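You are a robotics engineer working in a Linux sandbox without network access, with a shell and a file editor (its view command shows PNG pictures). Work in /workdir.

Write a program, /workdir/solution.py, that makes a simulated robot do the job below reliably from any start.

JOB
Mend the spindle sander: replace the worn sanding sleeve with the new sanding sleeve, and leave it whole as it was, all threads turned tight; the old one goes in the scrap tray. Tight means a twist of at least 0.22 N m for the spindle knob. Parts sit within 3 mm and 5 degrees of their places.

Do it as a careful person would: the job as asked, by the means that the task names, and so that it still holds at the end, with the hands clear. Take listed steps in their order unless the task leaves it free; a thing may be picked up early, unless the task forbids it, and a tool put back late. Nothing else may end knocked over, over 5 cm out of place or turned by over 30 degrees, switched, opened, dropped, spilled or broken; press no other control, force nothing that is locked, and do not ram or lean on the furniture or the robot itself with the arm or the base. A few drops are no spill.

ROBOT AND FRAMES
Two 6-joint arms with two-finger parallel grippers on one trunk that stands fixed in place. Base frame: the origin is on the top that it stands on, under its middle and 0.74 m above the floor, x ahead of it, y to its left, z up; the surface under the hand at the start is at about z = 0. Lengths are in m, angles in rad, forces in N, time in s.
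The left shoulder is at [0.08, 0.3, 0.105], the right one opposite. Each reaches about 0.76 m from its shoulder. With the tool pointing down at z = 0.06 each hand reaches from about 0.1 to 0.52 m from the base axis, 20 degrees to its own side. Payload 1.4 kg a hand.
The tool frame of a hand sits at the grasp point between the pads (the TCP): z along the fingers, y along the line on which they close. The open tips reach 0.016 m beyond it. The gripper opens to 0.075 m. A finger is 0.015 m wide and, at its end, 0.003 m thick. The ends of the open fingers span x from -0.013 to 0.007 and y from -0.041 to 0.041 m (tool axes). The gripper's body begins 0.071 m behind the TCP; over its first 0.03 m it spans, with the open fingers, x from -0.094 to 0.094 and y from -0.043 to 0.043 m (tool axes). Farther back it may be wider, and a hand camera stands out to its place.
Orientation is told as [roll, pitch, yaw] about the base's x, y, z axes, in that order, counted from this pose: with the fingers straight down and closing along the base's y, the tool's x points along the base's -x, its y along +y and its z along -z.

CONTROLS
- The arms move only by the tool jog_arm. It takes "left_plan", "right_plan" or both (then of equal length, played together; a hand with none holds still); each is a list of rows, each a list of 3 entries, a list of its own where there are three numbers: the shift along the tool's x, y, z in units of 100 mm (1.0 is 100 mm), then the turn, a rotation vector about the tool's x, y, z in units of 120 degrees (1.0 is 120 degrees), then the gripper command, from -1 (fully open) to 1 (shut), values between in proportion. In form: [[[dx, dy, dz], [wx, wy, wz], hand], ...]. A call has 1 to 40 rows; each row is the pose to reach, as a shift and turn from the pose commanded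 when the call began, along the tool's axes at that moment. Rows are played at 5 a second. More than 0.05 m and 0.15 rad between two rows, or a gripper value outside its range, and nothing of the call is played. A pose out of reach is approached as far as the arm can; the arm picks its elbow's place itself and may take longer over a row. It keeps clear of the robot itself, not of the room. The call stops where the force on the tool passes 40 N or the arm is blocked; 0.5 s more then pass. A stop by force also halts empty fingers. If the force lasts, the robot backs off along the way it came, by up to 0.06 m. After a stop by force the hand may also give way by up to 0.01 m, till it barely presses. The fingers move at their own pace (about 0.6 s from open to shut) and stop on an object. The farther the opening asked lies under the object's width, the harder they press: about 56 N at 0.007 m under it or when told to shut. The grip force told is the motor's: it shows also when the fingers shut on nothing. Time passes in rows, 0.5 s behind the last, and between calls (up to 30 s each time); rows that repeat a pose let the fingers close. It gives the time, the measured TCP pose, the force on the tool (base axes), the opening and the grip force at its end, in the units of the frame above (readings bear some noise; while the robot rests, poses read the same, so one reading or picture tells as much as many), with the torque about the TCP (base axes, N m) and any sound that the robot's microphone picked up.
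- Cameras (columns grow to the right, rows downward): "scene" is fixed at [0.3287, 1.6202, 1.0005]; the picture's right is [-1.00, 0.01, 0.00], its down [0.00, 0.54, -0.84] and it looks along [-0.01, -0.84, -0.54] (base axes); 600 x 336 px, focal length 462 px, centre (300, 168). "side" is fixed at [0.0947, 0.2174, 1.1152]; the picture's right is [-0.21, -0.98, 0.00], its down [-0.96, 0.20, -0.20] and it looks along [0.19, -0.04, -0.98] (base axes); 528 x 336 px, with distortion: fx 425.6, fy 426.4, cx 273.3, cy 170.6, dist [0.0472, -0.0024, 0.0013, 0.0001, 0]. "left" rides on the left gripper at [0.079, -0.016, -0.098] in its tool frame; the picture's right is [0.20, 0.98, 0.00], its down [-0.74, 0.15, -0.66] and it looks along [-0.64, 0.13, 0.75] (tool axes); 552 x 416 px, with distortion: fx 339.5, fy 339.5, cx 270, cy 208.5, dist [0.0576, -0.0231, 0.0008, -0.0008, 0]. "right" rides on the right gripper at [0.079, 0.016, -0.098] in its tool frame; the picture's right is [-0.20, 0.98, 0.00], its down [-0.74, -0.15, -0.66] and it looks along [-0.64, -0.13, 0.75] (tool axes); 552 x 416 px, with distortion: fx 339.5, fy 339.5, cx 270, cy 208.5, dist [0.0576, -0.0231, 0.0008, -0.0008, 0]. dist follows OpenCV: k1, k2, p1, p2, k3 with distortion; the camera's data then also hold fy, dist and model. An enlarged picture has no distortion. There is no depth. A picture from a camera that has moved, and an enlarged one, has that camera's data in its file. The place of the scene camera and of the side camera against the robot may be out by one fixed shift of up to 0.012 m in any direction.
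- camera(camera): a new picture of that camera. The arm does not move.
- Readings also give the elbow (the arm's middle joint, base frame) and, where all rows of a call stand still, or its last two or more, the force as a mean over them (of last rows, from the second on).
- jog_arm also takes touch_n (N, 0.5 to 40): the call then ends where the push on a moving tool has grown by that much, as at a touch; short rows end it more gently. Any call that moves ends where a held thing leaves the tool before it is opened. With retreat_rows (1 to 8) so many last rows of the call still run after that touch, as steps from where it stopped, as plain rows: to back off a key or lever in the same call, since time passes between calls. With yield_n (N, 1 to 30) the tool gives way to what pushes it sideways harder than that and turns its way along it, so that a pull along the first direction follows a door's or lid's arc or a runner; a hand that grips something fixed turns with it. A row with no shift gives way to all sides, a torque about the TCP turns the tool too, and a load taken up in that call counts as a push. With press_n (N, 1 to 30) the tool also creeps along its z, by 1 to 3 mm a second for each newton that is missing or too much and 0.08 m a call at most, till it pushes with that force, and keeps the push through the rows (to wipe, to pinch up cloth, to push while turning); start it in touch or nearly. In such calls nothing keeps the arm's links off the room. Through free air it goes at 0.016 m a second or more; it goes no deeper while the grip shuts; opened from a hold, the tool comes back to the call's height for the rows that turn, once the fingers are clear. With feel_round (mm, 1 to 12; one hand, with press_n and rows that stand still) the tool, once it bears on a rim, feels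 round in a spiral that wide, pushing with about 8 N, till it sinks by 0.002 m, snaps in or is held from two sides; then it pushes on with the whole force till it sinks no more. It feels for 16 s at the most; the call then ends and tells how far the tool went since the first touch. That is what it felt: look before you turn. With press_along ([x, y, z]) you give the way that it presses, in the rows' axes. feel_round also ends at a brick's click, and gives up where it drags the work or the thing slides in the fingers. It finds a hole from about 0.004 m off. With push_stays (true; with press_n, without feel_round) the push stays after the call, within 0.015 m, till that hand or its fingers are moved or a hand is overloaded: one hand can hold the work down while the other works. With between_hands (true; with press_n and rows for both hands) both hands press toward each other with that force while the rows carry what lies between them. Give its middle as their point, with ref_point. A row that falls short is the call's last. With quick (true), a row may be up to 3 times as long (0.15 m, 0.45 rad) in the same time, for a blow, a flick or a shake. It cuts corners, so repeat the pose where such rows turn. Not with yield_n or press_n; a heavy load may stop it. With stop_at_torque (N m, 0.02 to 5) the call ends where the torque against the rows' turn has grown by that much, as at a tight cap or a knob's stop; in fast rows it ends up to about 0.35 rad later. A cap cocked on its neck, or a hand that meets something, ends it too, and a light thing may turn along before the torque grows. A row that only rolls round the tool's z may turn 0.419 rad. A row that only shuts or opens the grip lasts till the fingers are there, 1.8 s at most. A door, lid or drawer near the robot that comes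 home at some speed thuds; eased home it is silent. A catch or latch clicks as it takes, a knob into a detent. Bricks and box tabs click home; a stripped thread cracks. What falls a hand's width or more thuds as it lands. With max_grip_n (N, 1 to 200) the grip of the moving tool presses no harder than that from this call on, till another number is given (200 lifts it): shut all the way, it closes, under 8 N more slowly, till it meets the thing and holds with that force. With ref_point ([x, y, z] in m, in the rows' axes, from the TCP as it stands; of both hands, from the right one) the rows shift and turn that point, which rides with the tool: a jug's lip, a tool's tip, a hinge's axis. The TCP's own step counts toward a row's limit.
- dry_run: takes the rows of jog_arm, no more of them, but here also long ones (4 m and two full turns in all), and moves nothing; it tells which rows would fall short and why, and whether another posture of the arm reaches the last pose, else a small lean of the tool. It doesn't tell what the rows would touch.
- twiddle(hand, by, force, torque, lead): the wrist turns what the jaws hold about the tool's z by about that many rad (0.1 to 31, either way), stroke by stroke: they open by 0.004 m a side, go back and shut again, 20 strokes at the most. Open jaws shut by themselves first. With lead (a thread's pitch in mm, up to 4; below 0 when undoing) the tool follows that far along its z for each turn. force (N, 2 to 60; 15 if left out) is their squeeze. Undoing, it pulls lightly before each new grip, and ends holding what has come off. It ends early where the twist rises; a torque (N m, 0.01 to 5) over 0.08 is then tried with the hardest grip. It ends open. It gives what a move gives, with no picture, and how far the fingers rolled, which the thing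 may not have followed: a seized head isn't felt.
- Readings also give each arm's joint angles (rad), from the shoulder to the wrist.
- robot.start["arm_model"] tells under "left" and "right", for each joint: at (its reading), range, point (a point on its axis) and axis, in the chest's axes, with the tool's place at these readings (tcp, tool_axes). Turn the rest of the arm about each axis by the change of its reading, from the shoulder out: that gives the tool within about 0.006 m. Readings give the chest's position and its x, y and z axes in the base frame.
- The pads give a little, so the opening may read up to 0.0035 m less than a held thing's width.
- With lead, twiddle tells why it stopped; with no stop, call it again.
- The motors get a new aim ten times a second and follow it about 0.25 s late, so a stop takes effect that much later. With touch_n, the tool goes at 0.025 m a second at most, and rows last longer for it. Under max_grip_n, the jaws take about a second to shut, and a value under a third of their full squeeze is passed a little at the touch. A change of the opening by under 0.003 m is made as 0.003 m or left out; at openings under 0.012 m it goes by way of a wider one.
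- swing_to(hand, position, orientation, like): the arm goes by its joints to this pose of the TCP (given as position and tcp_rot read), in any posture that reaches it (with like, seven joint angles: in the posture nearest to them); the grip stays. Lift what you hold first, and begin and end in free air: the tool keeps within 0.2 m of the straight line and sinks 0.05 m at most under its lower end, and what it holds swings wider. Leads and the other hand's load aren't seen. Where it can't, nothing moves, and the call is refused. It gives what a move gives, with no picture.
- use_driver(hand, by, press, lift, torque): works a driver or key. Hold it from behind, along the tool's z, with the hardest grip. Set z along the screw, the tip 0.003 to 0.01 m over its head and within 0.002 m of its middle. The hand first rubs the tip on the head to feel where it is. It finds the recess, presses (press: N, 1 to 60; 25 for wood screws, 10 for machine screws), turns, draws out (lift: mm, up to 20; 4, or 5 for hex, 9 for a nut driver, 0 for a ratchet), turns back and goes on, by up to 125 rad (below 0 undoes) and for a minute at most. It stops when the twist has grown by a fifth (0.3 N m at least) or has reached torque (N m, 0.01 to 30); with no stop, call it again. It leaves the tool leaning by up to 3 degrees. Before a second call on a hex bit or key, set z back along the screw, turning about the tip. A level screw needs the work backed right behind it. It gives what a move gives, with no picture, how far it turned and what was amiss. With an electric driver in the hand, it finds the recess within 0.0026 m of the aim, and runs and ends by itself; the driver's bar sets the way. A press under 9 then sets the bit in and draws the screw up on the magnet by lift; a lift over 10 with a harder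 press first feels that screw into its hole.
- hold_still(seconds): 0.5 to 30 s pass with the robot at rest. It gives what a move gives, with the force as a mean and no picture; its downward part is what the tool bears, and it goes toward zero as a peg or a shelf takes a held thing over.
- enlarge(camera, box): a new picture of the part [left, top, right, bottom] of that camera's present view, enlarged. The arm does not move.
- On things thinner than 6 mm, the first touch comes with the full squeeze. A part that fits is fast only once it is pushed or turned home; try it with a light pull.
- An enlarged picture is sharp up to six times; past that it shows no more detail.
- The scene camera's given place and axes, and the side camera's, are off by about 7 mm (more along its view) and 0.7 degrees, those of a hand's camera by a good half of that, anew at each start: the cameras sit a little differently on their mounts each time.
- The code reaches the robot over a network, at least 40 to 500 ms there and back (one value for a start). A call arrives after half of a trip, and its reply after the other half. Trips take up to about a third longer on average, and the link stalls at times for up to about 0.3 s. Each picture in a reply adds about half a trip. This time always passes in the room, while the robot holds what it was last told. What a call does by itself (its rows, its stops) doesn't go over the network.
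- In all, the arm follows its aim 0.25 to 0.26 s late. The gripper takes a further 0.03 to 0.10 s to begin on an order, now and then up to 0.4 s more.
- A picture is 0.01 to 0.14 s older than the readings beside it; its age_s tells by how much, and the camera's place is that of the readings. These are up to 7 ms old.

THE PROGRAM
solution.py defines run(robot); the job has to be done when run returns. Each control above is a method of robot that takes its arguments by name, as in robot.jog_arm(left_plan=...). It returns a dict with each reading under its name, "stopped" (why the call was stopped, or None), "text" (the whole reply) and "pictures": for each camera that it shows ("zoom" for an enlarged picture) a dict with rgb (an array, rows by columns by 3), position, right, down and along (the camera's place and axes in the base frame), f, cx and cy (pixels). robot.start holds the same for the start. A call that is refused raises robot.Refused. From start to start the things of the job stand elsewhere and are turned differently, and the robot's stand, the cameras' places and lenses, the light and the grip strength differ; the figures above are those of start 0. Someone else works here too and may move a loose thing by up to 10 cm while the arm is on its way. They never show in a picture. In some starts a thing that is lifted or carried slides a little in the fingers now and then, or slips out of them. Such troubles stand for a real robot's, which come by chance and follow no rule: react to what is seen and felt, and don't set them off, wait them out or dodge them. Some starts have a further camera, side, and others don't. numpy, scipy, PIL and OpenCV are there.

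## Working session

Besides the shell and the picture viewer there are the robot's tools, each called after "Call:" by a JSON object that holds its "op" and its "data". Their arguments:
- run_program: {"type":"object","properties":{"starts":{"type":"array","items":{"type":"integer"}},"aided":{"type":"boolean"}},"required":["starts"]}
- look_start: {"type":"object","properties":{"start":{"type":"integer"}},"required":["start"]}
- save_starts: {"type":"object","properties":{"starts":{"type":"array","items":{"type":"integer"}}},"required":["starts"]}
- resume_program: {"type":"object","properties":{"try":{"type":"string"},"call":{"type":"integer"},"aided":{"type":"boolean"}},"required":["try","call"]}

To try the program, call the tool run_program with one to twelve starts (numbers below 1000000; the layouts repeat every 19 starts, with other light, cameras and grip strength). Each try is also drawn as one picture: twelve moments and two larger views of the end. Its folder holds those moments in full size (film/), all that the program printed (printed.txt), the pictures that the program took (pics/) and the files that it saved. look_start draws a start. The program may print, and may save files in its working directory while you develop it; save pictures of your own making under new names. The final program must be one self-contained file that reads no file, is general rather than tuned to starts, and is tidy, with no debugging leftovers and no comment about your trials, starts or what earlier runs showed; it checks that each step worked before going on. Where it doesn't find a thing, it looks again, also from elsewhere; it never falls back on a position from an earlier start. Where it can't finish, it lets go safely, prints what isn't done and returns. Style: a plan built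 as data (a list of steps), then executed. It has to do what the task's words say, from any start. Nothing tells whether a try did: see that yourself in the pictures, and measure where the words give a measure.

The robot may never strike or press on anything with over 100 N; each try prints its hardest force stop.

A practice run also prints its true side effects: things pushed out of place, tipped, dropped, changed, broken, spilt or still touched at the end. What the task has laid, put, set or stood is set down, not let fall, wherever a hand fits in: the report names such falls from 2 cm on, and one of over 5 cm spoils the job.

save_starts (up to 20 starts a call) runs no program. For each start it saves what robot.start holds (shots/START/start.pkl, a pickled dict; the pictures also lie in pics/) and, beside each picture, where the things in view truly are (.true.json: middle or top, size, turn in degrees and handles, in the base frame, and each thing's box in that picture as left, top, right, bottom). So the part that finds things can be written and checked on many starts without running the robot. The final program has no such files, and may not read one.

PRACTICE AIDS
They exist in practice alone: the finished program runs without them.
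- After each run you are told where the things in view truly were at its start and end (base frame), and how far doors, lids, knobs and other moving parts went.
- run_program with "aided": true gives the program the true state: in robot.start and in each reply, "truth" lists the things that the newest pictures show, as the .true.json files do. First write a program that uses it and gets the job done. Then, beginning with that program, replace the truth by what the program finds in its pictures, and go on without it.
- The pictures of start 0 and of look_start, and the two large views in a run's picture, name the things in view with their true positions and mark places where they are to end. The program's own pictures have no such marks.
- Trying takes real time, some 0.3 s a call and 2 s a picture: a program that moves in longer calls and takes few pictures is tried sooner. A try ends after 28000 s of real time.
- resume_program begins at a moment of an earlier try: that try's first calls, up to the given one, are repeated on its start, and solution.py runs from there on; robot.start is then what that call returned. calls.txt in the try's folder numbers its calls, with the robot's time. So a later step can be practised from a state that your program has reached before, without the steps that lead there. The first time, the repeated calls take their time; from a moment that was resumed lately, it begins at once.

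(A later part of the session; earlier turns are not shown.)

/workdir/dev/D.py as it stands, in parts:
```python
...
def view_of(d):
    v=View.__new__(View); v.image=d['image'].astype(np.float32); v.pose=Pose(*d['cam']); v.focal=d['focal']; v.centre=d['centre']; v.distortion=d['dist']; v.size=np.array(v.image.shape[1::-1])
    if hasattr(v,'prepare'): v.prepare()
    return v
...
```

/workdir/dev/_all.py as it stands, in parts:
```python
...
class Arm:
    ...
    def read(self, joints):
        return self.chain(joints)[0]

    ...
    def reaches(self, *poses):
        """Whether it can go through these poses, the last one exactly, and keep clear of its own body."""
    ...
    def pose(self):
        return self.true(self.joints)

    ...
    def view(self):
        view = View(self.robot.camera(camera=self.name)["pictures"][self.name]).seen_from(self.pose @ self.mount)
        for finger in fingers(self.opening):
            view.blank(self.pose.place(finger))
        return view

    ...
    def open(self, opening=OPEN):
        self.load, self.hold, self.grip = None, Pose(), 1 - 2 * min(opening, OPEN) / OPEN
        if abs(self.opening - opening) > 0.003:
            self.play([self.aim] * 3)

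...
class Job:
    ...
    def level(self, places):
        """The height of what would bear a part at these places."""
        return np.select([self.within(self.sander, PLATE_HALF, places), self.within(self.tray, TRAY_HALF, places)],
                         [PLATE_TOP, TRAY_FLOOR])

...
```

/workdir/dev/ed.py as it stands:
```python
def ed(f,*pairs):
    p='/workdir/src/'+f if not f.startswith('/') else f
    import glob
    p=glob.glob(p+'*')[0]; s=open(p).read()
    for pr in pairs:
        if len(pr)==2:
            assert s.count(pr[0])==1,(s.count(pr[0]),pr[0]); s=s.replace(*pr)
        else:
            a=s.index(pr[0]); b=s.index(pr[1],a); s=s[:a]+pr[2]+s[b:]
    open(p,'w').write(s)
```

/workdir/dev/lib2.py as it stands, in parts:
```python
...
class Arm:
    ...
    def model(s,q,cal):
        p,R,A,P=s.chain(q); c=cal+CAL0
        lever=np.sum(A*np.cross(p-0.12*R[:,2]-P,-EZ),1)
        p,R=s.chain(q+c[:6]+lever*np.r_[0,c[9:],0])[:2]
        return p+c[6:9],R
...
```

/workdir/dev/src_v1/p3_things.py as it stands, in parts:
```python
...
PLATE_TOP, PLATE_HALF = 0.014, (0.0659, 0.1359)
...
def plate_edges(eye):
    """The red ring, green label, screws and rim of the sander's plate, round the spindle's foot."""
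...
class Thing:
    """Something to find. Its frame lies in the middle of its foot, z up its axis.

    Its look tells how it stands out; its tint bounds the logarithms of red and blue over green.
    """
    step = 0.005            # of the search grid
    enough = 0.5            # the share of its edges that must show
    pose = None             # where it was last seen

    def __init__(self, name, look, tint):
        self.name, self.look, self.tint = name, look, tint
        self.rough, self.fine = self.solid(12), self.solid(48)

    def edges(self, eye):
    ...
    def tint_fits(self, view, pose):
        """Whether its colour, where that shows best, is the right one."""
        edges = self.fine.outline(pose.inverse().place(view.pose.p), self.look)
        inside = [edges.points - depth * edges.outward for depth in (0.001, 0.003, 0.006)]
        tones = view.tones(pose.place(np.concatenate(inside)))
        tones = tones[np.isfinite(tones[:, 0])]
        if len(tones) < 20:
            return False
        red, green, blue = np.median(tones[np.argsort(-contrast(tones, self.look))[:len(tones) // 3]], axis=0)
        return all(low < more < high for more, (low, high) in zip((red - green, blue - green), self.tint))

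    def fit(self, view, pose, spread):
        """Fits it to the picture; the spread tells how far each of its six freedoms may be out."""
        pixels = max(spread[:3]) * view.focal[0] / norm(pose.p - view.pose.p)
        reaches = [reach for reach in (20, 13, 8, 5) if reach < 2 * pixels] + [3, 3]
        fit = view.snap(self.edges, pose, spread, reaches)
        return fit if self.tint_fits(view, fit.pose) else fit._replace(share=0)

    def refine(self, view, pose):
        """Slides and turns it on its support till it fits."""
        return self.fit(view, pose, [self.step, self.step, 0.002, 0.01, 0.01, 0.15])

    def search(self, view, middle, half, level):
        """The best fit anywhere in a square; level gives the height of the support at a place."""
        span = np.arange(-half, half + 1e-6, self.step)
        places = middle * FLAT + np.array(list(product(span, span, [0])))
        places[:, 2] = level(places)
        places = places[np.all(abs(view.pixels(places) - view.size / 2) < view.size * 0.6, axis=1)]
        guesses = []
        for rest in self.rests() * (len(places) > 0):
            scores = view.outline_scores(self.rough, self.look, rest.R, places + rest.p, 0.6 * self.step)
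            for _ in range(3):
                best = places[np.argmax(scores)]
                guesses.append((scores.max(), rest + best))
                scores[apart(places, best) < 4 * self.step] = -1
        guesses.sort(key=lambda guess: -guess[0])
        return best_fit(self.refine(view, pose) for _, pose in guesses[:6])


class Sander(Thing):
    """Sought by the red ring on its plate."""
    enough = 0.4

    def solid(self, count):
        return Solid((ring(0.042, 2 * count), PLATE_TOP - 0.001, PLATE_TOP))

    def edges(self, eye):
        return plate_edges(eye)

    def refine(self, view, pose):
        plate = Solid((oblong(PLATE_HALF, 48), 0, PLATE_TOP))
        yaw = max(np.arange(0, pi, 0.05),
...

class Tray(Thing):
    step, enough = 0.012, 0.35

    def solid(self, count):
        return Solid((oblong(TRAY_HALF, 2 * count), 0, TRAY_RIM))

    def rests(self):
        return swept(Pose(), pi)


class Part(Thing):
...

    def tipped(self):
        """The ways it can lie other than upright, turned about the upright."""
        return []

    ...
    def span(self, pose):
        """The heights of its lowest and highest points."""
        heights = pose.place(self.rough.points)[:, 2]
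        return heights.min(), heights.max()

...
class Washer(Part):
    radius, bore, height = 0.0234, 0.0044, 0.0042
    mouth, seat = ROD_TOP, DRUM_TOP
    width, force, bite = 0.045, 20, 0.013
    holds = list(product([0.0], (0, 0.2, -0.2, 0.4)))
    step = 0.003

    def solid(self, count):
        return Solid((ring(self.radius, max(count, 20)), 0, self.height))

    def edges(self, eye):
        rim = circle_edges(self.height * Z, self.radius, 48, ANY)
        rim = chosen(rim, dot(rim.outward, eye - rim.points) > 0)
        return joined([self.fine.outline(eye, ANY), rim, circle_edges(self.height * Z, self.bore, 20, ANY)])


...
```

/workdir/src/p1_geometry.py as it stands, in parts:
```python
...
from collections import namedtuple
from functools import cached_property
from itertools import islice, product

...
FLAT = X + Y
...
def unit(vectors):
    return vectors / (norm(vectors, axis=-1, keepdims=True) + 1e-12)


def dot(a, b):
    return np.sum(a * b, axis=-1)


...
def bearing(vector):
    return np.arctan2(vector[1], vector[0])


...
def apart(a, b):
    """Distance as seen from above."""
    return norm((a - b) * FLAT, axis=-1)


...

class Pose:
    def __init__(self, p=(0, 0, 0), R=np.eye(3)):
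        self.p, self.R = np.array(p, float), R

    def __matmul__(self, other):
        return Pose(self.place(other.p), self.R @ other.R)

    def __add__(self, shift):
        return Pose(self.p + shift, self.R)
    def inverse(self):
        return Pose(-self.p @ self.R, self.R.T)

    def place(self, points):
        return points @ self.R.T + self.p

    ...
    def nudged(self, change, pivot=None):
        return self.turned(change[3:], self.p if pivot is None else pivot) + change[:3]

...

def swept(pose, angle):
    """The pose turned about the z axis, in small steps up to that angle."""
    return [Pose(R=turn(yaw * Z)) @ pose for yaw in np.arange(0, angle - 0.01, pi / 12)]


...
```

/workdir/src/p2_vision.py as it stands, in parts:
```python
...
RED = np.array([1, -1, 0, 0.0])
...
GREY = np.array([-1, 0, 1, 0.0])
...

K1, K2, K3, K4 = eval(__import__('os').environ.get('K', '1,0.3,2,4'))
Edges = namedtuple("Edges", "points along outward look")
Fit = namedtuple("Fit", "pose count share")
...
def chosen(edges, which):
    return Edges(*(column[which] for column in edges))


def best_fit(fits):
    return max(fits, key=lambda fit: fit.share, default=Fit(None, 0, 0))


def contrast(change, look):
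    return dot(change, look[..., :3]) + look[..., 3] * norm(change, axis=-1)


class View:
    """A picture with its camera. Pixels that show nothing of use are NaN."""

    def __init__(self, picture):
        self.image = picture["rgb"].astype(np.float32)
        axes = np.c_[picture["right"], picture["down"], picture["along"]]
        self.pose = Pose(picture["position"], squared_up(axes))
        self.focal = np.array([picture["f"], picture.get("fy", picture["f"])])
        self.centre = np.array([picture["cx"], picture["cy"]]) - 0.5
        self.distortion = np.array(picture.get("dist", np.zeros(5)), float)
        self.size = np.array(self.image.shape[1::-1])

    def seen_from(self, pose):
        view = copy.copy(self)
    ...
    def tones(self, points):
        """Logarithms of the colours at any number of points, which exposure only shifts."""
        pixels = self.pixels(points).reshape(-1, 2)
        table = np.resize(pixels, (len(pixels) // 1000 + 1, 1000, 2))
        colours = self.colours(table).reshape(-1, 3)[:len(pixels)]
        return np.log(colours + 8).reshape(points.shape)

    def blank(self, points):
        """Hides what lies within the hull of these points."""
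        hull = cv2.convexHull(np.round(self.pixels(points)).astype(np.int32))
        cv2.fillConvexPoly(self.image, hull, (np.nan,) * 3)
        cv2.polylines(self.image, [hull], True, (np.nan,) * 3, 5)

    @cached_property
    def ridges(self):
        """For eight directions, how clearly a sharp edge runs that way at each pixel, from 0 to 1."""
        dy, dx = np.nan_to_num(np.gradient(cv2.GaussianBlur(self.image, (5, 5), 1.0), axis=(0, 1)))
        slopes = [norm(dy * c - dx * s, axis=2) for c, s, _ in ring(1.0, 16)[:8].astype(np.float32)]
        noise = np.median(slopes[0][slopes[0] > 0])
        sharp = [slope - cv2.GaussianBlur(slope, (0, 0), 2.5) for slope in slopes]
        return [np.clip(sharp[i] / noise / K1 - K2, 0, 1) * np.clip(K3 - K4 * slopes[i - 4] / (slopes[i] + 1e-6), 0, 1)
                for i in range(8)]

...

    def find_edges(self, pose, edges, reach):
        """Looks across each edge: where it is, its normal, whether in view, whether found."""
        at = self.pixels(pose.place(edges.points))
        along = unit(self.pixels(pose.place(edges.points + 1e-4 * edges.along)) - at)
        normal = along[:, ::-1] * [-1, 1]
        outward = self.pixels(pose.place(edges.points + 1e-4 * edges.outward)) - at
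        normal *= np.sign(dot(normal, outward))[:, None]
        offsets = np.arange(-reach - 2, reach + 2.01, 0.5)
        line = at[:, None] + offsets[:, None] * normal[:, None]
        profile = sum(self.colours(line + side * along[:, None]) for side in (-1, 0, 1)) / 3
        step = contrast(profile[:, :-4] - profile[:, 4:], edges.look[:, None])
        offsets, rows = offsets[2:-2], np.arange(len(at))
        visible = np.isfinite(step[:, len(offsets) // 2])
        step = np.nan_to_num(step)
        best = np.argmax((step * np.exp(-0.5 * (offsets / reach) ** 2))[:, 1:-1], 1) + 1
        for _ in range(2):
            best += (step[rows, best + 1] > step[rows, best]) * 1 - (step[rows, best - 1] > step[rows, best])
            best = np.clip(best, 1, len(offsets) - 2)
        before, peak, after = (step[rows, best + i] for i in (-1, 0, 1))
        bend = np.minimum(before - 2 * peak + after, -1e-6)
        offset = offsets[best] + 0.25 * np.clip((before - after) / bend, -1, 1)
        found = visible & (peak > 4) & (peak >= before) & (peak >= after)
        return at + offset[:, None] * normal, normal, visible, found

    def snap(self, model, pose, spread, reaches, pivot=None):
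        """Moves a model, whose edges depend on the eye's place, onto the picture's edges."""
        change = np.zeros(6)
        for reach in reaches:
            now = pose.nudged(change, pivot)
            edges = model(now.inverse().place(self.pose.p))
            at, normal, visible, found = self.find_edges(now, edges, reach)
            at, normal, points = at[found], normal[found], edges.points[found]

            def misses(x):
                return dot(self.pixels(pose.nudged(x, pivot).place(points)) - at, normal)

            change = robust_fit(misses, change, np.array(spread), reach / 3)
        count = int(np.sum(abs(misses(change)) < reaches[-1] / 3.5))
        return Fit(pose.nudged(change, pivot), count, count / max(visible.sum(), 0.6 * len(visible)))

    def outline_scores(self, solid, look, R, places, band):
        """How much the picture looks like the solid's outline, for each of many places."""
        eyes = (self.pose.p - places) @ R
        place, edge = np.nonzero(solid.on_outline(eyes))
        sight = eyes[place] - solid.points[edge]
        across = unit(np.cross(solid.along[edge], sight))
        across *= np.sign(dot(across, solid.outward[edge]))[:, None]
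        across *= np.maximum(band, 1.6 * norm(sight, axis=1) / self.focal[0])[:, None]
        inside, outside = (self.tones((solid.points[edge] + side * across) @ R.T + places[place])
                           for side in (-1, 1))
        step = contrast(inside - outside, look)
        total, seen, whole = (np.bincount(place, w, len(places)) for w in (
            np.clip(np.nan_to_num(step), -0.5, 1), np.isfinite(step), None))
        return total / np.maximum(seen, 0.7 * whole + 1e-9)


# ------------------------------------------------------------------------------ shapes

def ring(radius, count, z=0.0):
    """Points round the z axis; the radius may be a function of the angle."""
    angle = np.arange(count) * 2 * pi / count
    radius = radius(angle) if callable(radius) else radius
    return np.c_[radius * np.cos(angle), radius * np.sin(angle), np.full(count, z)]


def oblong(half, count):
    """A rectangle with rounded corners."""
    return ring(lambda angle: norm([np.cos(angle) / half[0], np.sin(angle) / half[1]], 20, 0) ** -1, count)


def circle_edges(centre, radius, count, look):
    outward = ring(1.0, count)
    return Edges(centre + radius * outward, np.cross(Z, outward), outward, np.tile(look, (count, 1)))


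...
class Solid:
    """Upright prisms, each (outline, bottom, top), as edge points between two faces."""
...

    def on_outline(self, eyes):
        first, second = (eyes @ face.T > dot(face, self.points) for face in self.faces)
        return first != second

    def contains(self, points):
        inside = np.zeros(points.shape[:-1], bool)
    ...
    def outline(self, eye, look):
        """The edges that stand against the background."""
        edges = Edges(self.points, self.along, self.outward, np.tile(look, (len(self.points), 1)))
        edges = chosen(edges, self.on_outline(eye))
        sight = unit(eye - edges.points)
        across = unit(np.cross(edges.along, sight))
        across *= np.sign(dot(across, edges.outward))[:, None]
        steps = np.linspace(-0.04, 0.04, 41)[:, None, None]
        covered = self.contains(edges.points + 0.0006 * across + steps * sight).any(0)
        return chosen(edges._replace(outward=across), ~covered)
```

View /workdir/dev/v.png

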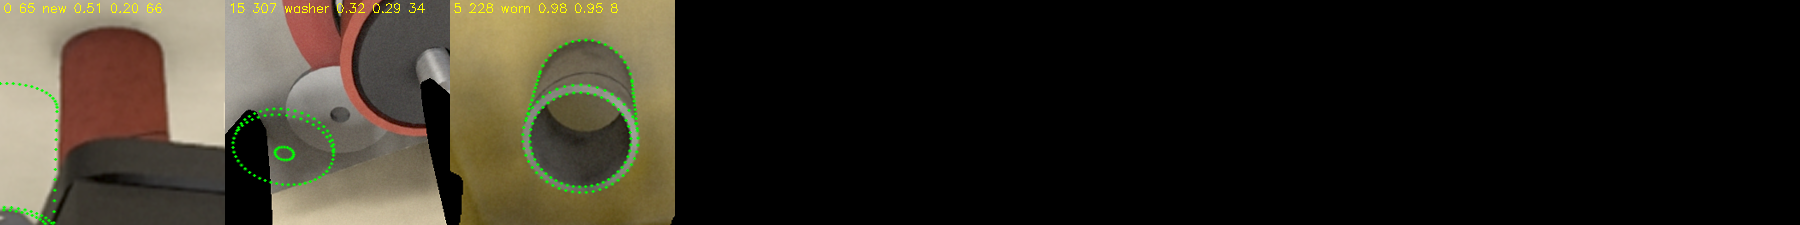

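```bash
cd /workdir/dev; python - <<'E'
from ed import ed
ed('p2',
("K1, K2, K3, K4 = eval(__import__('os').environ.get('K', '1,0.3,2,4'))\n",""),
("    @cached_property\n    def ridges","    def find_edges(self",'''    def pixel_size(self, point):
        return norm(point - self.pose.p) / self.focal[0]

    def ridges(self, slack):
        """For eight directions, how clearly a sharp edge runs that way within so many pixels, from 0 to 1."""
        if not self.maps:
            dy, dx = np.nan_to_num(np.gradient(cv2.GaussianBlur(self.image, (5, 5), 1.0), axis=(0, 1)))
            slopes = [norm(dy * c - dx * s, axis=2) for c, s, _ in ring(1.0, 16)[:8].astype(np.float32)]
            grain = np.median(slopes[0][slopes[0] > 0])
            self.maps["sharp"] = [np.clip((slope - cv2.GaussianBlur(slope, (0, 0), 2.5)) / grain - 0.3, 0, 1)
                                  * np.clip(2 - 4 * slopes[i - 4] / (slope + 1e-6), 0, 1)
                                  for i, slope in enumerate(slopes)]
        if slack not in self.maps:
            disc = cv2.getStructuringElement(cv2.MORPH_ELLIPSE, (2 * slack + 1,) * 2)
            maps = [cv2.dilate(sharp, disc) + 0 * self.image[..., 0] for sharp in self.maps["sharp"]]
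            self.maps[slack] = np.pad(maps, ((0, 0), (1, 1), (1, 1)), constant_values=np.nan)
        return self.maps[slack]

    def edge_scores(self, edges, pose, shifts, slack=1):
        """How well sharp edges of the picture follow a model's, for each of many shifts of the model."""
        points = pose.place(edges.points) + shifts[:, None]
        at = self.pixels(points)
        along = self.pixels(points + 1e-4 * edges.along @ pose.R.T) - at
        column, row = np.clip(np.rint(at) + 1, 0, self.size + 1).astype(int).T
        return mean_seen(self.ridges(slack)[np.rint(bearing(along.T) * 8 / pi).astype(int) % 8, row, column].T)

    def colour_scores(self, edges, pose, shifts, band):
        """How well the colours on the two sides of an outline suit it, for each of many shifts."""
        inside, outside = (self.tones(pose.place(edges.points + side * edges.outward) + shifts[:, None])
                           for side in (-band, band))
        return mean_seen(np.clip(contrast(inside - outside, edges.look), -0.5, 1))

'''),
("    def outline_scores(self","# ------------------------------------------------------------------------------ shapes","\n"),
("        self.size = np.array(self.image.shape[1::-1])\n","        self.size = np.array(self.image.shape[1::-1])\n        self.maps = {}\n"),
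("class View:",'''def mean_seen(table):
    """The mean of each row's known values; a row with few of them counts for less."""
    return np.nansum(table, 1) / np.maximum(np.isfinite(table).sum(1), 0.6 * table.shape[1] + 1e-9)


class View:'''),
("def best_fit(fits):",'''def thinned(edges, count):
    return chosen(edges, slice(None, None, len(edges.points) // count + 1))


def best_fit(fits):'''),
("""        count = int(np.sum(abs(misses(change)) < reaches[-1] / 3.5))
        return Fit(pose.nudged(change, pivot), count, count / max(visible.sum(), 0.6 * len(visible)))
""","""        count, pose = int(np.sum(abs(misses(change)) < reaches[-1] / 3.5)), pose.nudged(change, pivot)
        return Fit(pose, count, self.edge_scores(edges, pose, np.zeros((1, 3)))[0])
"""),
("at, normal, visible, found = self.find_edges(now, edges, reach)","at, normal, found = self.find_edges(now, edges, reach)"),
("return at + offset[:, None] * normal, normal, visible, found","return at + offset[:, None] * normal, normal, found"),
("where it is, its normal, whether in view, whether found.","where it is, its normal and whether it was found."),
("edges = model(now.inverse().place(self.pose.p))","edges = model(self.eye(now))"),
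("    def pixel_size(self","""    def eye(self, pose):
        \"\"\"Where the camera is in a thing's frame.\"\"\"
        return pose.inverse().place(self.pose.p)

    def pixel_size(self"""),
("""    def on_outline(self, eyes):
        first, second = (eyes @ face.T > dot(face, self.points) for face in self.faces)
        return first != second

""",""),
("""        edges = chosen(edges, self.on_outline(eye))
""","""        first, second = (dot(face, eye - self.points) > 0 for face in self.faces)
        edges = chosen(edges, first != second)
"""),
)
ed('p1',("from functools import cached_property\n",""),
("class Pose:",'''def grid(halves, step):
    """Points that fill a box round the origin."""
    spans = [np.arange(-(half // step), half // step + 1) * step for half in halves]
    return np.stack(np.meshgrid(*spans), -1).reshape(-1, 3)


class Pose:'''))
ed('p3',
("        self.rough, self.fine = self.solid(12), self.solid(48)\n","        self.body = self.solid(48)\n"),
("    def fit(self, view, pose, spread):","class Tray(Thing):",'''    def fit(self, view, pose, spread):
        """Fits it to the picture; the spread tells how far each of its six freedoms may be out."""
        pixels = max(spread[:3]) / view.pixel_size(pose.p)
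        fit = view.snap(self.edges, pose, spread, [reach for reach in (20, 13, 8, 5) if reach < 2 * pixels] + [3, 3])
        return fit if self.tint_fits(view, fit.pose) else fit._replace(share=0)

    def refine(self, view, pose):
        """Slides and turns it on its support till it fits."""
        return self.fit(view, pose, [self.step, self.step, 0.002, 0.01, 0.01, 0.15])

    def scores(self, view, rest, places, step):
        """How much each of some places close together looks as if it lay there."""
        middle = rest + places.mean(0)
        eye, pixel = view.eye(middle), view.pixel_size(middle.p)
        return (view.edge_scores(thinned(self.edges(eye), 48), rest, places, round(0.6 * step / pixel))
                + view.colour_scores(thinned(self.body.outline(eye, self.look), 20), rest, places, 0.6 * step) / 2)

    def search(self, view, middle, half, level):
        """The best fit anywhere in a square; level gives the height of the support at a place, or NaN."""
        step, rests = max(self.step, 2.5 * view.pixel_size(middle)), self.rests()
        places = middle * FLAT + grid((half + step / 2, half + step / 2, 0), step)
        places[:, 2] = level(places)
        places = places[np.all(abs(view.pixels(places) - view.size / 2) < view.size * 0.6, axis=1)]
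        patches = np.rint(3 * unit(places - view.pose.p)) @ [1, 10, 100]
        scores = np.zeros((len(rests), len(places)))
        for (row, rest), patch in product(enumerate(rests), set(patches)):
            scores[row, patches == patch] = self.scores(view, rest, places[patches == patch], step)
        fits = []
        for _ in range(min(8, scores.size)):
            row, column = np.unravel_index(np.argmax(scores), scores.shape)
            fits.append(self.refine(view, rests[row] + places[column]))
            near = apart(places, places[column]) < 3 * step
            scores[:, near] -= 0.03
            scores[row, near] = -1
        return best_fit(fits)


class Sander(Thing):
    """Sought by the red ring on its plate."""
    enough = 0.45

    def solid(self, count):
        return Solid((ring(0.042, count), PLATE_TOP - 0.001, PLATE_TOP))

    def edges(self, eye):
        return plate_edges(eye)

    def scores(self, view, rest, places, step):
        return view.colour_scores(circle_edges(PLATE_TOP * Z, 0.042, 24, RED), rest, places, 0.6 * step)

    def refine(self, view, pose):
        plate = Solid((oblong(PLATE_HALF, 48), 0, PLATE_TOP))
        best = max((rest + pose.p for rest in swept(Pose(), pi, 0.05)), key=lambda pose: view.colour_scores(
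            plate.outline(view.eye(pose), GREY), pose, np.zeros((1, 3)), 0.008)[0])
        return best_fit(self.fit(view, best @ end, [0.02, 0.02, 0.01, 0.06, 0.06, 0.1])
                        for end in swept(Pose(), 2 * pi, pi))


'''),
("""        edges = self.fine.outline(pose.inverse().place(view.pose.p), self.look)""","""        edges = self.body.outline(view.eye(pose), self.look)"""),
("""    def tipped(self):
        \"\"\"The ways""",'''    def fit(self, view, pose, spread):
        """Tries all shifts within the spread first, as shadows would lead a fit from afar astray."""
        shifts = grid(spread[:3], 0.00099)
        scores = view.edge_scores(self.edges(view.eye(pose)), pose, shifts) - 0.01 * norm(shifts / spread[:3], axis=1)
        return super().fit(view, pose + shifts[np.argmax(scores)], np.r_[np.minimum(spread[:3], 0.001), spread[3:]])

    def tipped(self):
        """The ways'''),
("    step = 0.003\n",""),("    step = 0.005 ","    step = 0.004 "),
("self.rough.points","self.body.points"),
)
s=open('../src/p3_things.py').read().replace('self.fine','self.body'); open('../src/p3_things.py','w').write(s)
ed('p1',("def swept(pose, angle):","def swept(pose, angle, step=pi / 12):"),("np.arange(0, angle - 0.01, pi / 12)","np.arange(0, angle - 0.01, step)"))
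s=open('D.py').read().replace("if hasattr(v,'prepare'): v.prepare()","v.maps={}"); open('D.py','w').write(s)
s=open('t_det.py').read().replace("e<0.008","e<0.01"); open('t_det.py','w').write(s)
E
export OPENBLAS_NUM_THREADS=1; (UPSET=1 python t_det.py knob,washer,new,worn 0.16 > up.txt &  LOW=0.65 python t_det.py knob,washer,new,worn 0.1; wait); cat up.txt; cat t_search.py
```

```text
knob 45 ok 45 share pct [0.62 0.66 0.74 0.81] err [1.1 1.5 2.2] false [0.4  0.47 0.52 0.53]
washer 51 ok 50 share pct [0.84 0.88 0.95 0.98] err [0.4 0.9 2.7] false [0.34 0.77 0.84 0.87]
new 43 ok 42 share pct [0.83 0.85 0.91 0.96] err [1.1 3.2 7.3] false [0.3  0.38 0.45 0.52]
worn 9 ok 9 share pct [0.88 0.9  0.95 0.96] err [5.3 8.1 8.3] false [0.32 0.34 0.34 0.34]
time 27
knob 45 ok 44 share pct [0.64 0.68 0.75 0.8 ] err [1.  1.5 2. ] false [0.37 0.46 0.54 0.6 ]
washer 51 ok 50 share pct [0.87 0.89 0.95 0.98] err [0.4 1.3 2.1] false [0.42 0.84 0.88 0.89]
new 43 ok 42 share pct [0.78 0.85 0.89 0.96] err [1.1 3.8 6.8] false [0.46 0.66 0.71 0.73]
worn 9 ok 9 share pct [0.87 0.89 0.94 0.97] err [5.2 8.2 8.3] false [0.51 0.59 0.66 0.69]
time 132
from S import *
import time
things=dict(
 sander=Sander('sander',RED,((0.2,2),(-0.5,0.2))),
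 new=Sleeve('new sanding sleeve',RED,((0.2,2),(-0.5,0.1))),
 tray=Tray('scrap tray',YELLOW,((0,0.45),(-2,-0.42))))
for n in eval(sys.argv[1]):
    s=start(n); T=truths(n); line=f'{n:2d}'
    for k,th in things.items():
        t=T.get(th.name if k!='sander' else 'spindle knob'); P=true_pose(t).at_height(0)
        if k=='sander': P=P.turned(pi/2*Z,P.p)
        for c in('scene','side'):
            v=View(s['pictures'][c]); t0=time.time()
            f=th.search(v,np.array([0.3,0,0]),0.7,lambda p:0)
            e=P.change_to(f.pose)
            line+=f' | {k[:3]} {f.share:.2f} {norm(e[:3])*1e3:4.0f} {np.degrees(wrap(e[5],2*pi if k=="sander" else pi))*(k!="new"):4.0f} {th.tint_fits(v,f.pose) and th.seen[k=="tray"]:5.2f}'
    print(line,flush=True)
```

```bash
cd /workdir && ls && wc -l src/* && cat mk.sh && cat src/p1* src/p2*
```

```text
dev
mk.sh
pics
runs
shots
solution.py
src
start0
  124 src/p1_geometry.py
  226 src/p2_vision.py
  227 src/p3_things.py
  266 src/p4_arm.py
  420 src/p5_job.py
   44 src/p6_plan.py
 1307 total
#!/bin/bash
# usage: mk.sh [final | REPLAY UPTO]
cd /workdir
if [ "$1" = final ]; then cat src/p*.py > solution.py; exit; fi
cat src/p*.py dev/harness.py > solution.py
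if [ -n "$1" ]; then echo "REPLAY, UPTO = '$1', $2" >> solution.py; else echo "REPLAY, UPTO = None, 0" >> solution.py; fi
echo "NOSIDE, VERBOSE = ${NOSIDE:-False}, ${VERBOSE:-False}" >> solution.py
"""Mend the spindle sander: swap the worn sanding sleeve for the new one.

The fixed cameras give the rough layout. The sander's plate, seen by the hand cameras, is the
reference for all fine work, and it is also the place where parts are parked and handed over.
"""
import copy
from collections import namedtuple
from itertools import islice, product

import cv2
import numpy as np
from numpy import pi
from numpy.linalg import norm
from scipy.optimize import lsq_linear
from scipy.spatial.transform import Rotation

# ------------------------------------------------------------------------------ geometry

X, Y, Z = np.eye(3)
FLAT = X + Y
DOWN = np.diag([-1.0, 1.0, -1.0])


def turn(vector):
    return Rotation.from_rotvec(vector).as_matrix()


def turn_of(matrix):
    return Rotation.from_matrix(matrix).as_rotvec()


def squared_up(matrix):
    u, _, v = np.linalg.svd(matrix)
    return u @ v


def unit(vectors):
    return vectors / (norm(vectors, axis=-1, keepdims=True) + 1e-12)


def dot(a, b):
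    return np.sum(a * b, axis=-1)


def wrap(angle, period=2 * pi):
    return (angle + period / 2) % period - period / 2


def bearing(vector):
    return np.arctan2(vector[1], vector[0])


def heading(angle):
    return np.array([np.cos(angle), np.sin(angle), 0])


def apart(a, b):
    """Distance as seen from above."""
    return norm((a - b) * FLAT, axis=-1)


def tool_axes(yaw, tilt=0.0):
    """Fingers down, turned by yaw, with their tips swung forward by tilt."""
    return turn(yaw * Z) @ turn(-tilt * Y) @ DOWN


def grid(halves, step):
    """Points that fill a box round the origin."""
    spans = [np.arange(-(half // step), half // step + 1) * step for half in halves]
    return np.stack(np.meshgrid(*spans), -1).reshape(-1, 3)


class Pose:
    def __init__(self, p=(0, 0, 0), R=np.eye(3)):
        self.p, self.R = np.array(p, float), R

    def __matmul__(self, other):
        return Pose(self.place(other.p), self.R @ other.R)

    def __add__(self, shift):
        return Pose(self.p + shift, self.R)

    def inverse(self):
        return Pose(-self.p @ self.R, self.R.T)

    def place(self, points):
        return points @ self.R.T + self.p

    def turned(self, vector, pivot):
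        R = turn(vector)
        return Pose(pivot + R @ (self.p - pivot), R @ self.R)

    def nudged(self, change, pivot=None):
        return self.turned(change[3:], self.p if pivot is None else pivot) + change[:3]

    def change_to(self, other):
        return np.r_[other.p - self.p, turn_of(other.R @ self.R.T)]

    def angle_to(self, other):
        return norm(self.change_to(other)[3:])

    def at_height(self, z):
        return Pose(self.p * FLAT + z * Z, self.R)

    def upright(self):
        return Pose(self.p, turn(bearing(self.R[:, 0]) * Z))


def swept(pose, angle, step=pi / 12):
    """The pose turned about the z axis, in small steps up to that angle."""
    return [Pose(R=turn(yaw * Z)) @ pose for yaw in np.arange(0, angle - 0.01, step)]


def robust_fit(misses, x, spread, noise, outlier=1):
    """A few Gauss-Newton steps that keep x near its spread and ignore misses of many times the noise."""
    for _ in range(3):
        r = misses(x)
        J = np.stack([(misses(x + 1e-4 * step) - r) / 1e-4 for step in np.diag(spread)], 1)
        weight = 1 / (1 + (r / noise / outlier) ** 2) ** 2 / noise ** 2
        normal = J.T @ (J * weight[:, None]) + np.eye(len(x))
        x = x - spread * np.linalg.solve(normal, J.T @ (weight * r) + x / spread)
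    return x


# ------------------------------------------------------------------------------ pictures

# How an edge shows: weights of red, green and blue (inside less outside), and of any change.
RED = np.array([1, -1, 0, 0.0])
YELLOW = np.array([0.5, 0.5, -1, 0])
GREY = np.array([-1, 0, 1, 0.0])
GREEN = np.array([-1, 0.5, 0, 0])
LIGHT = np.array([1, 1, 1, 0]) / 3
ANY = np.array([0, 0, 0, 0.58])

Edges = namedtuple("Edges", "points along outward look")
Fit = namedtuple("Fit", "pose count share")


def joined(groups):
    return Edges(*map(np.concatenate, zip(*groups)))


def chosen(edges, which):
    return Edges(*(column[which] for column in edges))


def thinned(edges, count):
    return chosen(edges, slice(None, None, len(edges.points) // count + 1))


def best_fit(fits):
    return max(fits, key=lambda fit: fit.share, default=Fit(None, 0, 0))


def contrast(change, look):
    return dot(change, look[..., :3]) + look[..., 3] * norm(change, axis=-1)


def mean_seen(table):
    """The mean of each row's known values; a row with few of them counts for less."""
    return np.nansum(table, 1) / np.maximum(np.isfinite(table).sum(1), 0.6 * table.shape[1] + 1e-9)


class View:
    """A picture with its camera. Pixels that show nothing of use are NaN."""

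    def __init__(self, picture):
        self.image = picture["rgb"].astype(np.float32)
        axes = np.c_[picture["right"], picture["down"], picture["along"]]
        self.pose = Pose(picture["position"], squared_up(axes))
        self.focal = np.array([picture["f"], picture.get("fy", picture["f"])])
        self.centre = np.array([picture["cx"], picture["cy"]]) - 0.5
        self.distortion = np.array(picture.get("dist", np.zeros(5)), float)
        self.size = np.array(self.image.shape[1::-1])
        self.maps = {}

    def seen_from(self, pose):
        view = copy.copy(self)
        view.pose = pose
        return view

    def pixels(self, points):
        d = (points - self.pose.p) @ self.pose.R
        x, y = (np.clip(d[..., i] / np.maximum(d[..., 2], 1e-3), -1.6, 1.6) for i in (0, 1))
        k1, k2, p1, p2, k3 = self.distortion
        r = np.minimum(x * x + y * y, 1.5)
        u = x * k + 2 * p1 * x * y + p2 * (r + 2 * x * x)
        v = y * k + 2 * p2 * x * y + p1 * (r + 2 * y * y)
        return np.stack([u, v], -1) * self.focal + self.centre

    def colours(self, pixels):
        """Interpolated colours at a table (rows, columns, 2) of pixels."""
        return cv2.remap(self.image, pixels.astype(np.float32), None, cv2.INTER_LINEAR,
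                         borderMode=cv2.BORDER_CONSTANT, borderValue=(np.nan,) * 3)

    def tones(self, points):
        """Logarithms of the colours at any number of points, which exposure only shifts."""
        pixels = self.pixels(points).reshape(-1, 2)
        table = np.resize(pixels, (len(pixels) // 1000 + 1, 1000, 2))
        colours = self.colours(table).reshape(-1, 3)[:len(pixels)]
        return np.log(colours + 8).reshape(points.shape)

    def blank(self, points):
        """Hides what lies within the hull of these points."""
        hull = cv2.convexHull(np.round(self.pixels(points)).astype(np.int32))
        cv2.fillConvexPoly(self.image, hull, (np.nan,) * 3)
        cv2.polylines(self.image, [hull], True, (np.nan,) * 3, 5)

    def eye(self, pose):
        """Where the camera is in a thing's frame."""
        return pose.inverse().place(self.pose.p)

    def pixel_size(self, point):
        return norm(point - self.pose.p) / self.focal[0]

    def ridges(self, slack):
        """For eight directions, how clearly a sharp edge runs that way within so many pixels, from 0 to 1."""
        if not self.maps:
            dy, dx = np.nan_to_num(np.gradient(cv2.GaussianBlur(self.image, (5, 5), 1.0), axis=(0, 1)))
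            slopes = [norm(dy * c - dx * s, axis=2) for c, s, _ in ring(1.0, 16)[:8].astype(np.float32)]
            grain = np.median(slopes[0][slopes[0] > 0])
            self.maps["sharp"] = [np.clip((slope - cv2.GaussianBlur(slope, (0, 0), 2.5)) / grain - 0.3, 0, 1)
                                  * np.clip(2 - 4 * slopes[i - 4] / (slope + 1e-6), 0, 1)
                                  for i, slope in enumerate(slopes)]
        if slack not in self.maps:
            disc = cv2.getStructuringElement(cv2.MORPH_ELLIPSE, (2 * slack + 1,) * 2)
            maps = [cv2.dilate(sharp, disc) + 0 * self.image[..., 0] for sharp in self.maps["sharp"]]
            self.maps[slack] = np.pad(maps, ((0, 0), (1, 1), (1, 1)), constant_values=np.nan)
        return self.maps[slack]

    def edge_scores(self, edges, pose, shifts, slack=1):
        """How well sharp edges of the picture follow a model's, for each of many shifts of the model."""
        points = pose.place(edges.points) + shifts[:, None]
        at = self.pixels(points)
        along = self.pixels(points + 1e-4 * edges.along @ pose.R.T) - at
        column, row = np.clip(np.rint(at) + 1, 0, self.size + 1).astype(int).T
        return mean_seen(self.ridges(slack)[np.rint(bearing(along.T) * 8 / pi).astype(int) % 8, row, column].T)

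    def colour_scores(self, edges, pose, shifts, band):
        """How well the colours on the two sides of an outline suit it, for each of many shifts."""
        inside, outside = (self.tones(pose.place(edges.points + side * edges.outward) + shifts[:, None])
                           for side in (-band, band))
        return mean_seen(np.clip(contrast(inside - outside, edges.look), -0.5, 1))

    def find_edges(self, pose, edges, reach):
        """Looks across each edge: where it is, its normal and whether it was found."""
        at = self.pixels(pose.place(edges.points))
        along = unit(self.pixels(pose.place(edges.points + 1e-4 * edges.along)) - at)
        normal = along[:, ::-1] * [-1, 1]
        outward = self.pixels(pose.place(edges.points + 1e-4 * edges.outward)) - at
        normal *= np.sign(dot(normal, outward))[:, None]
        offsets = np.arange(-reach - 2, reach + 2.01, 0.5)
        line = at[:, None] + offsets[:, None] * normal[:, None]
        profile = sum(self.colours(line + side * along[:, None]) for side in (-1, 0, 1)) / 3
        step = contrast(profile[:, :-4] - profile[:, 4:], edges.look[:, None])
        offsets, rows = offsets[2:-2], np.arange(len(at))
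        visible = np.isfinite(step[:, len(offsets) // 2])
        step = np.nan_to_num(step)
        best = np.argmax((step * np.exp(-0.5 * (offsets / reach) ** 2))[:, 1:-1], 1) + 1
        for _ in range(2):
            best += (step[rows, best + 1] > step[rows, best]) * 1 - (step[rows, best - 1] > step[rows, best])
            best = np.clip(best, 1, len(offsets) - 2)
        before, peak, after = (step[rows, best + i] for i in (-1, 0, 1))
        bend = np.minimum(before - 2 * peak + after, -1e-6)
        offset = offsets[best] + 0.25 * np.clip((before - after) / bend, -1, 1)
        found = visible & (peak > 4) & (peak >= before) & (peak >= after)
        return at + offset[:, None] * normal, normal, found

    def snap(self, model, pose, spread, reaches, pivot=None):
        """Moves a model, whose edges depend on the eye's place, onto the picture's edges."""
        change = np.zeros(6)
        for reach in reaches:
            now = pose.nudged(change, pivot)
            edges = model(self.eye(now))
            at, normal, found = self.find_edges(now, edges, reach)
            at, normal, points = at[found], normal[found], edges.points[found]

            def misses(x):
                return dot(self.pixels(pose.nudged(x, pivot).place(points)) - at, normal)

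            change = robust_fit(misses, change, np.array(spread), reach / 3)
        count, pose = int(np.sum(abs(misses(change)) < reaches[-1] / 3.5)), pose.nudged(change, pivot)
        return Fit(pose, count, self.edge_scores(edges, pose, np.zeros((1, 3)))[0])


# ------------------------------------------------------------------------------ shapes

def ring(radius, count, z=0.0):
    """Points round the z axis; the radius may be a function of the angle."""
    angle = np.arange(count) * 2 * pi / count
    radius = radius(angle) if callable(radius) else radius
    return np.c_[radius * np.cos(angle), radius * np.sin(angle), np.full(count, z)]


def oblong(half, count):
    """A rectangle with rounded corners."""
    return ring(lambda angle: norm([np.cos(angle) / half[0], np.sin(angle) / half[1]], 20, 0) ** -1, count)


def circle_edges(centre, radius, count, look):
    outward = ring(1.0, count)
    return Edges(centre + radius * outward, np.cross(Z, outward), outward, np.tile(look, (count, 1)))


def line_edges(a, b, outward, count, look):
    a, b = np.array(a), np.array(b)
    points = np.linspace(a, b, count + 2)[1:-1]
    return Edges(points, *(np.tile(v, (count, 1)) for v in (unit(b - a), outward, look)))


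class Solid:
    """Upright prisms, each (outline, bottom, top), as edge points between two faces."""

    def __init__(self, *prisms):
        rows = []
        for outline, bottom, top in prisms:
            ahead = unit(np.roll(outline, -1, 0) - outline)
            behind = np.roll(ahead, 1, 0)
            along, up = unit(ahead + behind), np.tile(Z, (len(outline), 1))
            side = np.cross(along, Z)
            rows += [(outline + top * Z, along, side, up), (outline + bottom * Z, along, side, -up)]
            levels = int(np.clip((top - bottom) / np.median(norm(np.diff(outline, axis=0), axis=1)), 1, 12))
            for z in bottom + (np.arange(levels) + 0.5) / levels * (top - bottom):
                rows.append((outline + z * Z, up, np.cross(ahead, Z), np.cross(behind, Z)))
        self.prisms = prisms
        self.points, self.along, *self.faces = map(np.concatenate, zip(*rows))
        self.outward = unit(sum(self.faces))

    def contains(self, points):
        inside = np.zeros(points.shape[:-1], bool)
        angle = np.arctan2(points[..., 1], points[..., 0])
        for outline, bottom, top in self.prisms:
            radius = np.interp(angle, bearing(outline.T), norm(outline, axis=1), period=2 * pi)
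            inside |= (apart(points, 0) < radius) & (bottom < points[..., 2]) & (points[..., 2] < top)
        return inside

    def outline(self, eye, look):
        """The edges that stand against the background."""
        edges = Edges(self.points, self.along, self.outward, np.tile(look, (len(self.points), 1)))
        first, second = (dot(face, eye - self.points) > 0 for face in self.faces)
        edges = chosen(edges, first != second)
        sight = unit(eye - edges.points)
        across = unit(np.cross(edges.along, sight))
        across *= np.sign(dot(across, edges.outward))[:, None]
        steps = np.linspace(-0.04, 0.04, 41)[:, None, None]
        covered = self.contains(edges.points + 0.0006 * across + steps * sight).any(0)
        return chosen(edges._replace(outward=across), ~covered)
```

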